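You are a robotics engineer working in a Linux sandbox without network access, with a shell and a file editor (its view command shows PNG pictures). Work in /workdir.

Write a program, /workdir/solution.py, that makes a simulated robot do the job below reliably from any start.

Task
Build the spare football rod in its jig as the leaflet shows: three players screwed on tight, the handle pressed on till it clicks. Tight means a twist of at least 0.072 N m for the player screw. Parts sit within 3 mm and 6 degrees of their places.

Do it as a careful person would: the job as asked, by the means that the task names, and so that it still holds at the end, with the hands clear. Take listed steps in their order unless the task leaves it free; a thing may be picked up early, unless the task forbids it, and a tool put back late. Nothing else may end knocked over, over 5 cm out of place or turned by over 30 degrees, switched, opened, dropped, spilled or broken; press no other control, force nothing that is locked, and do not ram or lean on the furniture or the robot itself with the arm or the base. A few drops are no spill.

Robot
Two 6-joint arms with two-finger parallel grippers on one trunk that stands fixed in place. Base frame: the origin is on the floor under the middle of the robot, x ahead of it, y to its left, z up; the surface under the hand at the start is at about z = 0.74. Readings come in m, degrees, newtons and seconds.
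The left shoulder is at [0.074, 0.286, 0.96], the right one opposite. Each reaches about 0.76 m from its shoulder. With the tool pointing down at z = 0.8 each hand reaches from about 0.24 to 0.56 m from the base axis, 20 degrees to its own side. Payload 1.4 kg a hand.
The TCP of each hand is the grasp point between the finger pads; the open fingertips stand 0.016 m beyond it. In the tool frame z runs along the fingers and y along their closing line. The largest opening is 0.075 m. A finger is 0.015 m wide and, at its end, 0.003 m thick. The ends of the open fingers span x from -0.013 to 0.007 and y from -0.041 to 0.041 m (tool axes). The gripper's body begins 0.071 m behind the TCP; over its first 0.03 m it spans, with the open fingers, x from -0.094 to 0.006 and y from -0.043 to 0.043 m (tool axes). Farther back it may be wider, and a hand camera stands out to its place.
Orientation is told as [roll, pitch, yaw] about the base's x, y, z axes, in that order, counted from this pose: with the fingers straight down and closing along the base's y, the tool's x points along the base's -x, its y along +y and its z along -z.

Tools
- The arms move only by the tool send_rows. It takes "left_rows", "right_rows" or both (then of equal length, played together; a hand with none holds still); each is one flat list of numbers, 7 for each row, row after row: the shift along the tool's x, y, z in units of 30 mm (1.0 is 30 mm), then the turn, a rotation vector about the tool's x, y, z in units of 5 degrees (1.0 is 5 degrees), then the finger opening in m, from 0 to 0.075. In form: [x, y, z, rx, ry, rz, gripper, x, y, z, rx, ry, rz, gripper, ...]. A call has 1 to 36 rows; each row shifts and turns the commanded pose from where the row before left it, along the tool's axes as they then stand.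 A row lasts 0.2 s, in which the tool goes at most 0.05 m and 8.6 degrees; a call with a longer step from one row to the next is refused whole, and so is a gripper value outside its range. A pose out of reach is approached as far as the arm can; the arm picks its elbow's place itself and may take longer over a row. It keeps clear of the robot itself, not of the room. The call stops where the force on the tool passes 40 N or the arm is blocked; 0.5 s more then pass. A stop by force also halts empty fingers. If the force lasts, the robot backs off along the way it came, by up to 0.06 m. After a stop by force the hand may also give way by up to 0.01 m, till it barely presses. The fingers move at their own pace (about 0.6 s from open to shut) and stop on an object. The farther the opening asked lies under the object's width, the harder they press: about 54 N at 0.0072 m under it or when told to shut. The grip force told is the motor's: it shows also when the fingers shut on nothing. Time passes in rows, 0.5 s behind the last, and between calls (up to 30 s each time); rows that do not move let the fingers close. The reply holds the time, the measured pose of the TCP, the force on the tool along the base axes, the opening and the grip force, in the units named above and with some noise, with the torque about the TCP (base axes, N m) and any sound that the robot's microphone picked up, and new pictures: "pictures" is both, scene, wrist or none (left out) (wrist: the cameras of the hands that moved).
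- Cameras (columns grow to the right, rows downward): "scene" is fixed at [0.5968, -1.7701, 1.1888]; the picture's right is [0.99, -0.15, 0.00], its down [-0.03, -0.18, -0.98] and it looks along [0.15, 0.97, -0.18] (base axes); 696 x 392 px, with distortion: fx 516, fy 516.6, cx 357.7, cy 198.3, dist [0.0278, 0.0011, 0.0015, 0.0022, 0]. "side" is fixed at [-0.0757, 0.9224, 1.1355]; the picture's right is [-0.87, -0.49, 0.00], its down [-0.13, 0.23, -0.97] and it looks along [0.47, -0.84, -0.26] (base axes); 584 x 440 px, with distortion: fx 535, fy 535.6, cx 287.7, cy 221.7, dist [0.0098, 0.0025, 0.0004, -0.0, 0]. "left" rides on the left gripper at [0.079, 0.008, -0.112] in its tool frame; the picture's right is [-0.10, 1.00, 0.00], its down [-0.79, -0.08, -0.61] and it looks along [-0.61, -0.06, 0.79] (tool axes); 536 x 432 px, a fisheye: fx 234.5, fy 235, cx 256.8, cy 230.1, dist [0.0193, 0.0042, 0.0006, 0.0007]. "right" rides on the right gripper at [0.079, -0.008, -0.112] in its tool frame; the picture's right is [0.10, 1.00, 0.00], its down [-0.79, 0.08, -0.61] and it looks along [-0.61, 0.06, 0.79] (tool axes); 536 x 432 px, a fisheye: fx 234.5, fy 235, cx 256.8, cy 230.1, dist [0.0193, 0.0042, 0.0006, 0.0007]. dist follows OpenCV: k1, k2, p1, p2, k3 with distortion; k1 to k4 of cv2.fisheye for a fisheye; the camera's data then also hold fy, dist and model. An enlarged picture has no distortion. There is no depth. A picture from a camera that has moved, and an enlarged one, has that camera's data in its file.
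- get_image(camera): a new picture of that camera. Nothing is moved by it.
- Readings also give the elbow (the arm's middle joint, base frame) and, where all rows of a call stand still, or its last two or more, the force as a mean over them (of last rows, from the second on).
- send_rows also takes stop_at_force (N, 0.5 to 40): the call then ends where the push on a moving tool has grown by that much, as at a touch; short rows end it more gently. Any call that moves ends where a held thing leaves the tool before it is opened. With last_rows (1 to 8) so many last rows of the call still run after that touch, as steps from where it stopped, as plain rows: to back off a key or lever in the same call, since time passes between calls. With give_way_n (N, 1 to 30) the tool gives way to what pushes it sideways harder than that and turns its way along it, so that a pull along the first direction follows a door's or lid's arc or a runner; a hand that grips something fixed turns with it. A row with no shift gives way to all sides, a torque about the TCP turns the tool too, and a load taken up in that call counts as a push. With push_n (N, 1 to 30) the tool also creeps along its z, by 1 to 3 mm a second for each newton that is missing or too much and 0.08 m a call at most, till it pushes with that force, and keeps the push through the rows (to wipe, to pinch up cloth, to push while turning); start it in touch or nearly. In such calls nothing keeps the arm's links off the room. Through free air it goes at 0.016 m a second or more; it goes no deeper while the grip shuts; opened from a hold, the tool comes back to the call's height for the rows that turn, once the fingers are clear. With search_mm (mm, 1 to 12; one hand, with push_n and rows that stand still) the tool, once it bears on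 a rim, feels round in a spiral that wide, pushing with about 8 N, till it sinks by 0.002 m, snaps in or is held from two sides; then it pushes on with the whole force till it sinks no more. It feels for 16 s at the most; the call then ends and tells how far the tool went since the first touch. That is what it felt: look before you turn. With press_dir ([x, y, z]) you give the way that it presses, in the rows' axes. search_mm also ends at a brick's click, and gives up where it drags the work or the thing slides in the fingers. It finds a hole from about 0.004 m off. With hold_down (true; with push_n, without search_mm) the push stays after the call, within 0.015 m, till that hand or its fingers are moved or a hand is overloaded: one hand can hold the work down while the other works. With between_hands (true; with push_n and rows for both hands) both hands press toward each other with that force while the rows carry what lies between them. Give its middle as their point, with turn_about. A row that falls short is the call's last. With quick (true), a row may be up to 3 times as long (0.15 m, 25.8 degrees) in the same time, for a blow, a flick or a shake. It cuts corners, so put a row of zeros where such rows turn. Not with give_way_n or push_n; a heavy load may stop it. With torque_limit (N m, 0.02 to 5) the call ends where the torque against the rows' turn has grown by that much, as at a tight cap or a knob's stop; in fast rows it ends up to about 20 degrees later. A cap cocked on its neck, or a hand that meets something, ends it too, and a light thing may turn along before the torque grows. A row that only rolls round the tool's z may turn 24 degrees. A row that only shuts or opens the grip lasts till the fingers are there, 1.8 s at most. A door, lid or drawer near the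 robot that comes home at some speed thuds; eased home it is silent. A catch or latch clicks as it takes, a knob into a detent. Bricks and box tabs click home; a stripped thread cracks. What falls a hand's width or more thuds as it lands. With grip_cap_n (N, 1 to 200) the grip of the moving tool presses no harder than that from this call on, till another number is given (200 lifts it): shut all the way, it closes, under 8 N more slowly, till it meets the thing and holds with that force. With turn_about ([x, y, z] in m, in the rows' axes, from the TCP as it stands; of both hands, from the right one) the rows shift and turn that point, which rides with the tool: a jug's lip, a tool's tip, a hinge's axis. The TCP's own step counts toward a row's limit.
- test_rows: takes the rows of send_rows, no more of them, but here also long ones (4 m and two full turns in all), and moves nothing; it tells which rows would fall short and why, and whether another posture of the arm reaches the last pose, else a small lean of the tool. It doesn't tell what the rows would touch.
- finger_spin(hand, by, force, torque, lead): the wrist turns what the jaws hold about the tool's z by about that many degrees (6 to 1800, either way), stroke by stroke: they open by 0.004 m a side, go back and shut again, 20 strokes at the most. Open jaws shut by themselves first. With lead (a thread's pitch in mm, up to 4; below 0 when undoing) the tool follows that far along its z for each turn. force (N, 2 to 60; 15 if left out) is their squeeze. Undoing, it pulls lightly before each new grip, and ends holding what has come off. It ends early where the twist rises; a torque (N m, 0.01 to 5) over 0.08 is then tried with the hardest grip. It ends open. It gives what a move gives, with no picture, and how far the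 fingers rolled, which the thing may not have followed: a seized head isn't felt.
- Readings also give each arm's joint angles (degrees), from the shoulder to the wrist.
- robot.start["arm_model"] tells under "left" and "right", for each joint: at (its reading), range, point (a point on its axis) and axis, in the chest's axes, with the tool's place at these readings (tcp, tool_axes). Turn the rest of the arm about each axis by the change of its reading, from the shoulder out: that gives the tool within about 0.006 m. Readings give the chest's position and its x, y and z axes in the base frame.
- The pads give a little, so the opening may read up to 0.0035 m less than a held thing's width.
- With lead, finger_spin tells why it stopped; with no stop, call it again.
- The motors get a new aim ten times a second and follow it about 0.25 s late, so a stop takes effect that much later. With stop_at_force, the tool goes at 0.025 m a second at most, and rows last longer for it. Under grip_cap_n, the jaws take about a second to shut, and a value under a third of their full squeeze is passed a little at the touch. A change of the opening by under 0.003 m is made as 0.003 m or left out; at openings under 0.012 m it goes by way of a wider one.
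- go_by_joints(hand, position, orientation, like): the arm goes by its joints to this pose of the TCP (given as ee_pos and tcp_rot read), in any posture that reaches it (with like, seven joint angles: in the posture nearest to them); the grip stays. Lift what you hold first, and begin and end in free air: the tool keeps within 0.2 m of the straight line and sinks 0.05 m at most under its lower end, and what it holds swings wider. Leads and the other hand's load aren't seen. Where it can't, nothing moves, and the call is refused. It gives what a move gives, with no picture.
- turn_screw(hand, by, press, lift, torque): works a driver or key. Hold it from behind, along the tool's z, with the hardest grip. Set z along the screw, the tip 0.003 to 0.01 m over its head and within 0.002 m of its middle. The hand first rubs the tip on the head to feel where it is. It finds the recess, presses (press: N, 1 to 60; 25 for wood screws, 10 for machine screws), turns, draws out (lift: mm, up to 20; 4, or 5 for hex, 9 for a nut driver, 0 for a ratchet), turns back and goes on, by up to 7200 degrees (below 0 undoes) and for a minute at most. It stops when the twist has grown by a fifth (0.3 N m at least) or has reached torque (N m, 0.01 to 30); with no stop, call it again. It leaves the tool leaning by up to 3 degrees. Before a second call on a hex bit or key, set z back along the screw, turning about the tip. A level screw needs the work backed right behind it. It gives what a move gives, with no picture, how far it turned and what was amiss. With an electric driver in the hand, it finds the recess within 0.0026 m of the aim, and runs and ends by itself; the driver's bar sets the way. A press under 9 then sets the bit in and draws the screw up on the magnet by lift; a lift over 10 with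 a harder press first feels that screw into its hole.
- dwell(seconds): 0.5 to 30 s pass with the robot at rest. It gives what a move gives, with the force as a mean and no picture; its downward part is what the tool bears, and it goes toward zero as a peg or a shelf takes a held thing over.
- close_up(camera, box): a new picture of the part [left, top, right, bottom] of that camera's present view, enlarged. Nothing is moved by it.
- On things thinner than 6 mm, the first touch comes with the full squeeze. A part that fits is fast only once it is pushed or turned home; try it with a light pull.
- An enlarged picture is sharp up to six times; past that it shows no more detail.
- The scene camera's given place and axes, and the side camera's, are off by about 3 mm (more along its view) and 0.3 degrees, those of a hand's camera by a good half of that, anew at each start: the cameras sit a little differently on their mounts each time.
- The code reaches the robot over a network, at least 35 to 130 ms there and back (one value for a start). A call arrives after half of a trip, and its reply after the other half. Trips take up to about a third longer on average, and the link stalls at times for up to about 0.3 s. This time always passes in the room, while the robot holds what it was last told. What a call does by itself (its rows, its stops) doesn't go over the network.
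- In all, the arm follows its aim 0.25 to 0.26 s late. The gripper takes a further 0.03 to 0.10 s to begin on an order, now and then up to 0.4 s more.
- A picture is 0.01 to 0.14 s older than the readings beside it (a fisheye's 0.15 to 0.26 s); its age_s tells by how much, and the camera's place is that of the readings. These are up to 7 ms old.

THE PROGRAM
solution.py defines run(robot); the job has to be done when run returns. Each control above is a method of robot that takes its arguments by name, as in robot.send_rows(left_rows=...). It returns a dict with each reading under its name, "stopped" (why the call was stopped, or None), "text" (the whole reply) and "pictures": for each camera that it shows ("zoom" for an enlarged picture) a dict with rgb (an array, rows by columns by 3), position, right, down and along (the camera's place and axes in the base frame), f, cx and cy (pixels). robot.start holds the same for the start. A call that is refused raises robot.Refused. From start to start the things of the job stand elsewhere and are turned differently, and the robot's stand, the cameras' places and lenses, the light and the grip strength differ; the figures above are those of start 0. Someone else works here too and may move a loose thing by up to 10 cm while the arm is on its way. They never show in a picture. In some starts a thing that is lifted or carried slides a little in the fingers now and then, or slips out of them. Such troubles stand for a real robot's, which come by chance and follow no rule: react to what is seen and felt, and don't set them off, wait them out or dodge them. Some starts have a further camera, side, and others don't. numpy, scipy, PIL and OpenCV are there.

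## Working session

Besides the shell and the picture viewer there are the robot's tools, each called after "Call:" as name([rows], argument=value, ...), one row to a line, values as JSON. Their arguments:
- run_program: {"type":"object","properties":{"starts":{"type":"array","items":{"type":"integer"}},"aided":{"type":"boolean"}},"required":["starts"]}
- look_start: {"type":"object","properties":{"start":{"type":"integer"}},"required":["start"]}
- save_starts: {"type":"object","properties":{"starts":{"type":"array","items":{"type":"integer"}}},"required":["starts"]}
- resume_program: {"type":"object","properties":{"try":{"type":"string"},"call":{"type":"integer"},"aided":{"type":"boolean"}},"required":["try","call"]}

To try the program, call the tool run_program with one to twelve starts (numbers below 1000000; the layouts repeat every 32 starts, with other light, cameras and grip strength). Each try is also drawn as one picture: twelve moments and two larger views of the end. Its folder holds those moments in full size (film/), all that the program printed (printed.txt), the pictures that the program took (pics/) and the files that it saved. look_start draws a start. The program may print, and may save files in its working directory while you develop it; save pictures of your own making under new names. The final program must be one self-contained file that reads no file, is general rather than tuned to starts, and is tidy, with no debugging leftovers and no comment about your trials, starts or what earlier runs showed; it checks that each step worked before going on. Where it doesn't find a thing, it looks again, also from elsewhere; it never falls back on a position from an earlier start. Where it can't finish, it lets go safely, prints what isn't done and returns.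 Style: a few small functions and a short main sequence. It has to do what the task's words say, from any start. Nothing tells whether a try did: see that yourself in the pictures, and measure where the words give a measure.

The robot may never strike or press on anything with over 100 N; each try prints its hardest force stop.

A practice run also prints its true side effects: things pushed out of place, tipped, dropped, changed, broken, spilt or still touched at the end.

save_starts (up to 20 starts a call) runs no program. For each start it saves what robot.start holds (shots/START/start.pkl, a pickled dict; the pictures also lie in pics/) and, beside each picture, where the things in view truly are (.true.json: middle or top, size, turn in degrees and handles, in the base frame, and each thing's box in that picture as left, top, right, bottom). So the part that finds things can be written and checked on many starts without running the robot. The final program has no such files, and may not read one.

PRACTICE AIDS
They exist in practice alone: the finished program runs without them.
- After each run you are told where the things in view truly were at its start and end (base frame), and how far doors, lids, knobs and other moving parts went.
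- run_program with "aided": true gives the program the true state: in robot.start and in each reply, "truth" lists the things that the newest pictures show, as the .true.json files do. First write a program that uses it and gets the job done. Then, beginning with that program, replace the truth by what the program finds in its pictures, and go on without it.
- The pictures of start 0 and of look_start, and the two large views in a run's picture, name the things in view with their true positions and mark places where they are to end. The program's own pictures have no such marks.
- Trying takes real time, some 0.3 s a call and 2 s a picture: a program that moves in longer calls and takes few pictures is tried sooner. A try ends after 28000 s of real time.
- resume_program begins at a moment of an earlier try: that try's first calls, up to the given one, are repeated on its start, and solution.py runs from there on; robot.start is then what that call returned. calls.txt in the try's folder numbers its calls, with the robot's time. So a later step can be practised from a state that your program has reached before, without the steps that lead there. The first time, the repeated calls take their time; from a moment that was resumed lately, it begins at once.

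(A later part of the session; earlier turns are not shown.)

```bash
cd /workdir && cat src/f_find.py src/g_carry.py
```

```text
# ---------------------------------------------------------------- finding things

def find_jig(arm, view):
    """Matches a plan of the board, light wood with dark nests, for each likely error of the camera's axes."""
    step, eye = 3 * MM, view.eye
    corner = np.array([-0.105, -0.25])
    x, y = np.meshgrid(np.arange(corner[0], 0.065, step), np.arange(corner[1], 0.305, step), indexing='ij')
    board = np.full(x.shape, 0.4, np.float32)
    for (low, high), shade in [(JIG.solids[-2], 1)] + [(solid, 0) for solid in JIG.dark]:
        board[(x > low[0] - MM) & (x < high[0] + MM) & (y > low[1] - MM) & (y < high[1] + MM)] = shade
    board -= cv2.GaussianBlur(board, (0, 0), 8)
    best = []
    for angles in itertools.product((-5, -2.5, 0, 2.5, 5), (-5, -2.5, 0, 2.5, 5), (-8, -4, 0, 4, 8)):
        view.eye = pose(Rotation.from_euler('xyz', angles, degrees=True).as_matrix() @ eye[:3, :3], eye[:3, 3])
        points, colour, seen = view.plan(corner - (0.15, 0.25), (0.2, 0.55), BOARD + 4 * MM, step)
        wood = np.log(np.maximum(colour[..., 0] - 0.5 * colour[..., 2], 0) + 20)
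        wood = (wood - cv2.GaussianBlur(wood * seen, (0, 0), 8) / (cv2.GaussianBlur(seen * np.float32(1), (0, 0), 8) + 1e-3)) * seen
        match = cv2.matchTemplate(wood.astype(np.float32), board, cv2.TM_CCOEFF_NORMED)
        off = np.linalg.norm(points[:match.shape[0], :match.shape[1], :2] - corner, axis=-1)
        match[off > 0.07 + 3 * arm.unsure[0, 0] ** 0.5] = -1
        place = points[np.unravel_index(match.argmax(), match.shape)][:2] - corner
        best.append((match.max(), eye @ inv(view.eye) @ shift(*place)))
    view.eye = eye
    return any(arm.fix(view, guess=guess, unsure=doubt(4, 1.5)) for _, guess in sorted(best, key=lambda b: -b[0])[:3])


def ramp(value, low, high):
    return np.clip((value - low) / (high - low), 0, 1)


def marks(view):
    """How blue, wooden, orange, red, rough and light each pixel is."""
    size = max(1.0, view.lens['f'] * -view.eye[2, 2] / (view.eye[2, 3] - TABLE) / 1900)
    log = np.log(cv2.GaussianBlur(view.rgb, (0, 0), 0.8 * size ** 0.5) + 12)
    warm, green, light = log[..., 0] - log[..., 2], log[..., 1] - (log[..., 0] + log[..., 2]) / 2, log.mean(-1)
    grey = (np.abs(warm) < 0.2) & (np.abs(green) < 0.1) & (light > np.median(light) - 0.4)
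    warm, green, light = (value - np.median(value[grey]) for value in (warm, green, light))
    rough = cv2.GaussianBlur(np.abs(light - cv2.GaussianBlur(light, (0, 0), 2 * size ** 0.5)), (0, 0), 1.5 * size)
    rough = ramp(rough - 2 * np.median(rough), 0.01 / size, 0.055 / size)
    red = ramp(-green, 0.15, 0.3)
    return dict(blue=ramp(-warm, 0.3, 0.55), wood=ramp(warm, 0.07, 0.16) * (1 - red), orange=ramp(warm, 0.45, 0.65) * (1 - red),
                red=red, rough=cv2.morphologyEx(rough, cv2.MORPH_CLOSE, np.ones((int(4 * size) | 1,) * 2)), light=ramp(light, -0.6, 0.2))


def lying(height, pitch=0):
    return shift(z=TABLE + height * MM) @ turn(Y, pitch)


# For each kind: how it lies on the table, the heights at which it is sought, and the patches
# (mark, from x, to x, half width, weight) of its look from above; later patches are painted over earlier ones.
HALF_LOOK = [('blue', -85, 30, 24, -0.7), ('blue', -22, 17, 15, 1), ('blue', -61, -37, 8, 1)]
LOOKS = {
    BACK: (lying(14), (11,), HALF_LOOK),
    FRONT: (lying(0), (11,), HALF_LOOK),
    HANDLE: (lying(15.5), (16,), [('orange', -62, 62, 27, -0.7), ('orange', -50, 50, 15, 1)]),
    SCREWDRIVER: (lying(15), (18,), [('red', -60, 65, 24, -0.3), ('red', -48, -26, 15, 1), ('red', 34, 54, 10, 1), ('rough', 62, 150, 3, 1)]),
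    SCREW_BLOCK: (lying(20), (20,), [('wood', -30, 30, 60, -0.7), ('wood', -20, 20, 50, 1)]),
    TOOL_BLOCK: (lying(70), (0, 70), [('wood', -62, 62, 45, -0.7), ('wood', -52, 52, 35, 1)]),
    RESTING_ROD: (lying(22), (22,), [('rough', -345, 285, 14, -0.5), ('rough', -330, 270, 8, 1), ('red', -285, -275, 8, 20)]),
    LEAFLET: (lying(0), (2,), [('rough', -14, 0, 180, -0.5), ('rough', -2, 3, 180, 1)]),
    SCREW: (shift(x=-15 * MM) @ lying(4.8, 4.35), (3.5,), [('rough', -21, 22, 10, -0.4), ('rough', -29, -19, 5, -1), ('rough', 20, 30, 5, -1),
                                                           ('rough', -15, 16, 3.5, 1), ('rough', -15.5, -10, 5.5, 1)]),
}


def plan_of(views, mark, low, high, heights, step, hidden):
    """The mean of a mark over the views, as seen from above; what the `hidden` things cover is left out."""
    x, y = np.meshgrid(np.arange(low[0], high[0], step), np.arange(low[1], high[1], step), indexing='ij')
    total, weight = np.zeros(x.shape), np.full(x.shape, 0.01)
    for view in views:
        view.marks = getattr(view, 'marks', None) or marks(view)
        bare = view.without(hidden)
        pixels = [view.project(np.stack([x, y, np.full(x.shape, TABLE + z * MM)], -1)) for z in heights]
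        seen = np.all([bare.sees(p) for p in pixels], 0) / ((x - view.eye[0, 3]) ** 2 + (y - view.eye[1, 3]) ** 2 + 0.01) ** 2
        total += seen * np.min([sample(view.marks[mark], p) for p in pixels], 0)
        weight += seen
    return (total / weight * (x > NEAR[0]) * (y > NEAR[1]) * (y < FAR[1])).astype(np.float32)


def spot(views, shape, low, high, hidden=(), headings=range(0, 360, 8), step=1.5 * MM, count=1):
    """The likeliest places of a thing that lies on the table between two corners, with their scores (1 is a full match)."""
    origin, heights, patches = LOOKS[shape]
    corners = np.array([(x, y, 0) for _, a, b, w, _ in patches for x in (a, b) for y in (w, -w)]) * MM
    reach = np.ceil(np.abs(apply(turn(Z, list(headings)), corners)).max((0, 1))[:2] / step).astype(int)
    plans = {mark: plan_of(views, mark, low - reach * step, high + reach * step, heights, step, hidden) for mark, *_ in patches}
    cells = np.stack(np.meshgrid(*(np.arange(-n, n + 1) * step / MM for n in reach), indexing='ij'), -1)
    best = way = -1.0
    for angle in headings:
        x, y = np.moveaxis(cells @ turn(Z, angle)[:2, :2], -1, 0)
        paint = {mark: np.zeros(x.shape, np.float32) for mark in plans}
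        for mark, a, b, w, weight in patches:
            paint[mark] += (weight - paint[mark]) * np.clip(0.5 + np.minimum(np.minimum(x - a, b - x), w - np.abs(y)) * MM / step, 0, 1)
        score = sum(cv2.matchTemplate(plans[mark], paint[mark], cv2.TM_CCORR) for mark in plans) / sum(p[p > 0].sum() for p in paint.values())
        way, best = np.where(score > best, angle, way), np.maximum(score, best)
    found = []
    for _ in range(count):
        cell = np.unravel_index(best.argmax(), best.shape)
        found.append((best[cell], shift(*(low + np.array(cell) * step)) @ turn(Z, way[cell]) @ origin))
        footprint = (apply(found[-1][1] @ inv(origin), corners)[:, 1::-1] - low[::-1]) / step
        cv2.fillConvexPoly(best, cv2.convexHull(footprint.astype(np.int32)), -1)
    return found


def calibrate(bench):
    """Finds the jig, and lets each arm learn its errors from several views of it."""
    left, right = bench.arms
    if not find_jig(left, left.look()):
        raise Trouble('the jig was not found')
    right.error[BASE] = left.error[BASE] + np.subtract(SHOULDERS['right'], SHOULDERS['left'])
    right.unsure[BASE, BASE] = left.unsure[BASE, BASE] + np.eye(3) * 0.006 ** 2
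    find_jig(right, right.look())
    for arm in bench.arms:
        arm.find_fingers()
        for y, side in ((0.19, ABOVE), (0.05, RIGHT), (0.15, LEFT), (0.1, ABOVE)):
            bench.look_at(np.array([-0.02, arm.side * y, BOARD]), 0.22, 0.12, side, [arm])
        arm.find_fingers()


def refine(bench, view, thing, unsure):
    """Fits a thing's outline near where it is thought to be; says whether it is there."""
    T, share, _ = fit(view, thing.shape, thing.T, unsure, bench.but(thing, bench.unseen))
    note('refine', view, thing, T, share)
    if share > 0.5:
        thing.T = T
    return share > 0.5


def shows_bore(bench, view, handle, T):
    """Whether the end that a handle at T turns to x has the bore, which is shaded unevenly; None if that end does not show."""
    face = apply(T, 50 * MM * X + np.arange(1, 10)[:, None, None] * MM * turn(X, np.arange(0, 360, 10.0))[:, :3, 1])
    pixels = view.project(face)
    if unit(view.eye[:3, 3] - face[0, 0]) @ T[:3, 0] > 0.3 and view.without(bench.but(handle, bench.unseen)).sees(pixels).all():
        light = np.log(sample(cv2.GaussianBlur(view.rgb, (0, 0), 1), pixels).mean(-1) + 12)
        note('bore', np.ptp(np.percentile(light, (8, 92))))
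        return bool(np.ptp(np.percentile(light, (8, 92))) > 0.3)


def find_bore(bench, handle):
    """Looks at an end of the handle to learn which way round it lies."""
    for side, way in itertools.product((ABOVE, LEFT, RIGHT, NEARSIDE), (0, 180)):
        view = bench.look_at(apply(handle.T @ turn(Z, way), 0.09 * X), 0.17, 0.07, side)
        if refine(bench, view, handle, doubt((3, 3, 1.5), (10, 1, 3))):
            bore = shows_bore(bench, view, handle, handle.T @ turn(Z, way))
            if bore is not None:
                handle.T = handle.T @ turn(Z, way + 180 * (not bore))
                return
    raise Trouble("the handle's ends cannot be seen")


def find_near(bench, view, thing, radius):
    """Seeks a thing on the table within the radius of where it was; says whether it is there."""
    middle, small = (thing.T @ inv(LOOKS[thing.shape][0]))[:2, 3], thing.shape is SCREW
    low, high = np.maximum(middle - radius, NEAR - 0.01), np.minimum(middle + radius, FAR)
    (score, T), = spot([view], thing.shape, low, high, bench.but(thing, bench.unseen), range(0, 360, 4 if small else 8), (0.5 if small else 1.5) * MM)
    note('near', view, thing, T, score)
    if score < 0.55:
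        return False
    turned = thing.shape is HANDLE and T[:3, 0] @ thing.T[:3, 0] < 0
    thing.T = T @ turn(Z, 180 * turned)
    return small or refine(bench, view, thing, doubt((3, 3, 1.5), (10 if thing.shape is HANDLE else 1, 1, 5)))


def is_front(views, T):
    """Whether the half at T is a front: its head and its stripe are light, while a back's head is brown."""
    light = []
    for x in (26, -16):
        middle = apply(T, x * MM * X)[:2]
        light.append(plan_of(views, 'light', middle - 2 * MM, middle + 3 * MM, (12,), MM, ()).mean())
    return sum(light) > 0.9


def survey(bench):
    """Looks the table over, each time from another side, and adds what it shows beyond the things that are known."""
    tiles = ((-.16, -.55), (.02, -.58), (.06, -.45), (-.16, -.35), (-.02, -.33), (.15, -.35), (.15, -.15), (-.16, -.15),
             (-.16, .05), (.15, .05), (.15, .25), (-.16, .25), (-.16, .42), (.06, .42))
    views = [bench.look_at(np.array([x, y, TABLE]), 0.3, 0.125, bench.sides[0]) for x, y in tiles]
    bench.sides = bench.sides[1:] + bench.sides[:1]
    bench.things = bench.but(bench.unseen)
    for score, T in spot(views, BACK, NEAR, FAR, bench.things, count=6):
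        shape, T = (FRONT, T @ shift(z=-14 * MM)) if is_front(views, T) else (BACK, T)
        if score > 0.45 and bench.lacks(shape):
            bench.add(shape, T)
    for shape in filter(bench.lacks, (HANDLE, SCREWDRIVER, TOOL_BLOCK, SCREW_BLOCK)):
        (score, T), = spot(views, shape, NEAR, FAR, bench.things, range(0, 360, 3))
        if score > 0.5:
            bench.add(shape, T)
    if bench.lacks(LEAFLET):
        (_, T), = spot(views, RESTING_ROD, np.array([0.05, -0.15]), np.array([0.25, 0.25]), bench.things, np.arange(75, 105, 0.5))
        bench.add(RESTING_ROD, T)
        (_, T), = spot(views, LEAFLET, np.array([T[0, 3] + 0.03, 0]), np.array([0.3, 0.06]), bench.things, range(-16, 17))
        bench.add(LEAFLET, T)
    for score, T in spot(views, SCREW, NEAR, FAR, bench.things, step=MM, count=7):
        screw = Thing(SCREW, T)
        if score > 0.25 and bench.lacks(SCREW) and find_near(bench, bench.look_at(apply(T, 15 * MM * X), 0.2, 0.055), screw, 0.02):
            bench.things.append(screw)


# ---------------------------------------------------------------- taking things and putting them down

HOVER = 30 * MM


class Grips:
    """Ways to hold a thing: the tool's `poses` in the thing's frame, the same once the jaws have `shut`, the `widths`
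    between the pads, the `openings` on the way in and what each `costs`. Only the `fine` ones serve to build with."""

    def __init__(self, shape, *families):
        low, high = np.swapaxes(shape.solids, 0, 1) + [[[-MM]], [[MM]]]
        rows = [row for row in itertools.chain(*families)
                for points in [apply(row[0], np.vstack([finger(side, row[3], BLADE) for side in (1, -1)]))[:, None]]
                if not ((points > low) & (points < high)).all(-1).any()]
        self.poses, self.shut, self.widths, self.openings, self.costs, self.fine = map(np.array, zip(*rows))


def flat_grips(x, low, width, yaws, skews, tilts, leans, fine):
    """Grips across a thing at x that keep the fingertips over the height `low`."""
    for yaw, skew, tilt, lean, gap in itertools.product(yaws, skews, tilts, leans, (16, 8)):
        sine, cosine = np.abs(np.sin(np.radians([skew, tilt, lean]))), np.cos(np.radians(skew))
        opening = (width + gap + 16 * sine[0]) / cosine + 12 * sine[2]
        tip = np.array([x, 0, low + 6 * sine[1] + opening / 2 * sine[2]]) * MM
        cost = abs(tilt - tilts[0]) / 10 + abs(lean) / 3 + abs(skew) / 5 + (gap < 10) * 2 + (not fine) * 2
        yield hand_at(tip, yaw + skew, tilt, lean), hand_at(tip, yaw, tilt, lean), width * MM, min(opening, 75) * MM, cost, fine


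def half_grips(shape, low, *more):
    tilts, skews = (5, -20, -10, 0, 10, 15, 20, 25, 30, 35, 40, 45), (0, 15, -15, 30, -30)
    return Grips(shape, flat_grips(-17, low + 5, 30, (0, 180), (0,), tilts, (0,), True),
                 flat_grips(-16, low + 2, 30, (0, 180), skews, tilts, (0, 10, -10), False),
                 flat_grips(-50, low + 1.5, 15.7, (0, 180), skews, tilts, (0, 10, -10), False),
                 *(flat_grips(*family, (90, -90), (0,), tilts, (0,), False) for family in more))


def rod_grips():
    for tilt, lean, depth in itertools.product((0, -10, 10, 20), range(-50, 51, 5), (8, 6.5, 5)):
        T = hand_at(-36 * MM * X, 180, tilt, lean) @ shift(z=depth * MM)
        yield T, T, 16 * MM, 24 * MM, abs(lean) / 15 + abs(tilt) / 10 - depth / 2 + 4, True


def handle_grips():
    tilts = (0, -10, 10, 20, 30)
    return Grips(HANDLE, *(flat_grips(x, -9, 31, (180,), (0,), (20, 15, 25, 10), (0,), True) for x in (18, 8)),
                 *(flat_grips(x, -9, 31, (0, 180), (0, 15, -15), tilts, (0,), False) for x in (0, -25, 25)))


def screw_grips():
    """To build with, a screw is held by its head with the hand leaning far back, so that it can be stood upright."""
    flat = inv(lying(4.8, 4.35)) @ shift(z=TABLE)
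    for tilt, gap in itertools.product((-35, -32, -38, -28), (12, 7)):
        T = flat @ hand_at(3.5 * MM * X, 180, tilt) @ shift(x=6 * MM)
        yield T, T, 9 * MM, (9 + gap) * MM, abs(tilt + 35) / 3 + (gap < 10) * 2, True
    tilts = (0, -20, -10, 10, 20, 25, 30, 35, 40, 45)
    for family in ((2, 0, 9, (0, 180), (0, 15, -15, 30, -30), tilts, (0, 10, -10)), (15.5, 0, 31, (90, -90), (0,), tilts, (0,))):
        for T, _, *rest in flat_grips(*family, False):
            corner = np.sign(T[2, 0]) * 5 * MM * (abs(T[2, 0]) > 0.25)
            T = flat @ pose(p=corner * unit(T[:3, 0] * (1, 1, 0))) @ T
            yield (T, T, *rest)


GRIPS = {BACK: half_grips(BACK, -14, (22, -6, 28)), FRONT: half_grips(FRONT, 0, (-2.5, 11, 39)),
         RESTING_ROD: Grips(RESTING_ROD, rod_grips()), SCREW: Grips(SCREW, screw_grips()), HANDLE: handle_grips()}


def strain(arm, relief, tools, openings):
    """What it costs an arm to come down to each of these poses; infinite where it cannot."""
    q, above = arm.joints(tools), arm.joints(pose(p=HOVER * upward(tools)) @ tools)
    openings = np.broadcast_to(openings, tools.shape[:-2])
    cost = np.maximum(12 - np.minimum(spare(q), spare(above)), 0) / 2
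    fine = (cost < 4.5) & arm.reaches(above)
    fine[fine] = relief.admits(arm, q[fine], openings[fine], relief.tight)
    cost[fine] += 5 * ~relief.admits(arm, q[fine], openings[fine], relief.easy)
    return np.where(fine, cost, np.inf)


def free_places(thing, relief):
    """Places on the table, at any heading, where the thing would lie well clear of all else."""
    x, y, yaw = np.meshgrid(np.arange(NEAR[0] + 0.03, 0.1, 0.025), np.arange(NEAR[1] + 0.1, FAR[1] - 0.08, 0.03), np.arange(0, 360, 30.0))
    places = (shift(x, y) @ turn(Z, yaw) @ LOOKS[thing.shape][0]).reshape(-1, 4, 4)
    points = apply(places, thing.skin()[::5]) * (1, 1, 0) + (TABLE + 7 * MM) * Z
    clear = np.all([relief.room(relief.wide, points + step) > 0 for step in round_about(0, 0.008)], 0)
    return places[clear & (points[..., 0].min(-1) > NEAR[0] + 0.012)]


def plan(bench, thing, goals, later=()):
    """Chooses a thing's next move: to one of its goals, or else to a place on the table from which it can be taken
    to one. `later` are things that will be in the way by then. Gives the cost, arm, grip, place and whether it is a goal."""
    grips, now, then = GRIPS[thing.shape], Relief(bench.but(thing)), Relief(bench.but(thing) + list(later))
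    arms, fine = bench.arms, np.flatnonzero(grips.fine)
    costs = grips.costs + 2 * thing.troubles * bench.rng.random(len(grips.costs))
    take = np.array([strain(arm, now, thing.T @ grips.poses, grips.openings) + costs for arm in arms])
    give = np.full(take.shape + (len(goals),), np.inf)
    for k, arm in enumerate(arms):
        give[k, fine] = strain(arm, then, goals @ grips.poses[fine, None], grips.openings[fine, None])
    direct = take[..., None] + give + (np.inf if later else 0)
    k, n, goal = np.unravel_index(direct.argmin(), direct.shape)
    best = direct.min(), arms[k], n, goals[goal], True
    if best[0] > 12 and thing.shape is not RESTING_ROD:
        places = free_places(thing, then)
        way = 10 * (apart(places, thing.T)[0] + apart(places, goals[0])[0])
        places, way = places[np.argsort(way)[:900]], np.sort(way)[:900]
        legs = []
        for leg in (take, give.min(-1) + costs):
            pairs = [(k, n) for k in (0, 1) for n in np.argsort(leg[k])[:8] if np.isfinite(leg[k, n])]
            legs.append((pairs, np.array([strain(arms[k], then, places @ grips.shut[n], grips.openings[n]) + leg[k, n] for k, n in pairs])))
        (pairs, first), (_, second) = legs
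        if len(first) and len(second):
            total = first + second.min(0) + way + 4
            pair, place = np.unravel_index(total.argmin(), total.shape)
            if total.min() < best[0]:
                best = total.min(), arms[pairs[pair][0]], pairs[pair][1], places[place], False
    return best


def handiest(bench, shape, goals):
    """The loose thing of a kind that is the easiest to bring to a goal. One that gave much trouble is sought afresh."""
    bench.things = bench.but(*(thing for thing in bench.loose(shape) if thing.troubles > 2))
    if bench.lacks(shape):
        survey(bench)
    if not bench.loose(shape):
        raise Trouble('the part was not found')
    return min(bench.loose(shape), key=lambda thing: plan(bench, thing, goals)[0] + 10 * apart(thing.T, goals[0])[0] + 3 * thing.troubles)


def is_there(bench, view, thing, radius):
    near = thing.shape is not SCREW and refine(bench, view, thing, doubt((3, 3, 1.5), (1, 1, 3)))
    return near or thing.shape in LOOKS and find_near(bench, view, thing, radius)


def seek(bench, thing):
    """Looks where a thing lies now: at its old place, and round it from other sides."""
    for radius, side in ((0.02, ABOVE), (0.11, ABOVE), (0.11, RIGHT), (0.11, LEFT), (0.11, NEARSIDE)):
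        middle = apply(thing.T, thing.skin().mean(0))
        view = bench.look_at(middle, 0.2 + radius, (0.05 if thing.shape is SCREW else 0.1) + radius / 2, side)
        if is_there(bench, view, thing, radius):
            return find_bore(bench, thing) if thing.shape is HANDLE else None
    bench.things.remove(thing)
    raise Trouble('it is not where it was')


def around(thing):
    return np.vstack(thing.boxes())


def check_hold(bench, arm, points=None):
    """Sees how the held thing sits in the hand, and where the jig is if it shows; gives the view."""
    view, slide = arm.look(around(arm.held) if points is None else points), carried(shift(z=-0.01) @ arm.hold)
    if not any(refine(bench, view, arm.held, slide @ doubt((size, 0.5, size), (1, 2 * size, 1)) @ slide.T) for size in (1.5, 6)):
        raise Trouble('it does not sit right in the hand')
    arm.hold = inv(arm.tool) @ arm.held.T
    bench.fix(arm, view)
    return view


def take(bench, arm, thing, n):
    """Shuts the hand on a thing that lies there, with its nth grip."""
    grips, small = GRIPS[thing.shape], thing.shape is SCREW
    grip, width, up = grips.poses[n], grips.widths[n], upward(thing.T @ grips.poses[n])
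    bench.travel(arm, arm.joints(pose(p=HOVER * up) @ thing.T @ grip))
    arm.wide = grips.openings[n]
    arm.grip(arm.wide)
    for lift in (16 * MM, 0):
        if not is_there(bench, arm.look(around(thing), 20), thing, 0.015):
            raise Trouble('it is not where it was')
        arm.land(pose(p=lift * up) @ thing.T @ grip, (3 if lift else 1.3) * MM, small and not lift)
    note('grip', arm, thing, grip)
    if small:
        thing.T = shift(z=apply(arm.tool, TIP * Z)[2] - apply(thing.T @ grip, TIP * Z)[2]) @ thing.T
    off = untwist(inv(thing.T @ grip) @ arm.tool) * (1, 0, 1, 0, 1, 0)
    arm.grip(0)
    note('width', arm.width)
    if not width - 5 * MM < arm.width < width + (2 if grips.fine[n] else 12) * MM:
        raise Trouble('the fingers did not shut on it')
    arm.held, arm.hold = thing, inv(grips.shut[n] @ twist(off))
    arm.carry()


def lift(bench, arm):
    """Lifts the held thing off the table, drawing it out first if something stands over it."""
    relief, skin = Relief(bench.but(arm.held)), apply(arm.held.T, arm.held.skin())
    steps = np.vstack([np.zeros(3)] + [size * turn(Z, np.arange(0, 360, 45))[:, :3, 0] for size in (0.005, 0.01, 0.02)])
    aside = steps[np.argmax(relief.room(relief.easy, skin + steps[:, None] + 8 * MM * Z) > 0)]
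    if aside.any():
        arm.glide(pose(p=aside + MM * Z) @ arm.tool, step=0.003)
    arm.glide(shift(z=HOVER) @ arm.tool)


def let_go(arm, place=None):
    """Opens the hand and takes it clear; what it held then lies at `place`."""
    if place is not None:
        arm.held.T = place
    arm.held = None
    arm.send([arm.aim] * 3, arm.wide, load=np.zeros((2, 3)))
    if arm.tool[2, 3] < 0.045:
        arm.glide(pose(p=HOVER * upward(arm.tool)) @ arm.tool, step=0.006)


def lay(bench, arm, place):
    """Lays the held thing on the table."""
    bench.travel(arm, arm.joints(shift(z=HOVER) @ place @ inv(arm.hold)))
    arm.glide(shift(z=-1.5 * MM) @ place @ inv(arm.hold), step=0.004)
    let_go(arm, place)


def move(bench, thing, goals, later=()):
    """Takes a thing up. If the hand can then bring it to one of its goals, gives that arm and goal; else lays it handier."""
    seek(bench, thing)
    cost, arm, n, place, direct = plan(bench, thing, goals, later)
    if np.isinf(cost):
        raise Trouble('no grip was found for it')
    note('plan', arm, thing, n, place, direct, cost)
    take(bench, arm, thing, n)
    lift(bench, arm)
    return (arm, place) if direct else lay(bench, arm, place)


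def fetch(bench, shape, goals):
    """Brings a loose thing of a kind into a hand that can take it to one of its goals; gives that arm and goal."""
    thing = bench.busy = handiest(bench, shape, goals)
    for _ in range(5):
        taken = move(bench, thing, goals)
        if taken:
            return taken
    raise Trouble('it could not be taken')


def free_hands(bench):
    """Lays down what a hand still holds, and takes the hands clear."""
    for arm in bench.arms:
        thing = arm.held
        if thing and arm.width < 2 * MM:
            let_go(arm, shift(*thing.T[:2, 3]) @ turn(Z, heading(thing.T)) @ LOOKS[thing.shape][0])
        elif thing:
            if thing.T[2, 3] < 0.05:
                lift(bench, arm)
            relief = Relief(bench.but(thing))
            places = free_places(thing, relief)
            lay(bench, arm, places[np.argmin(strain(arm, relief, places @ inv(arm.hold), arm.wide) + 20 * apart(places, thing.T)[0])])
        elif not arm.parked:
            let_go(arm)
```

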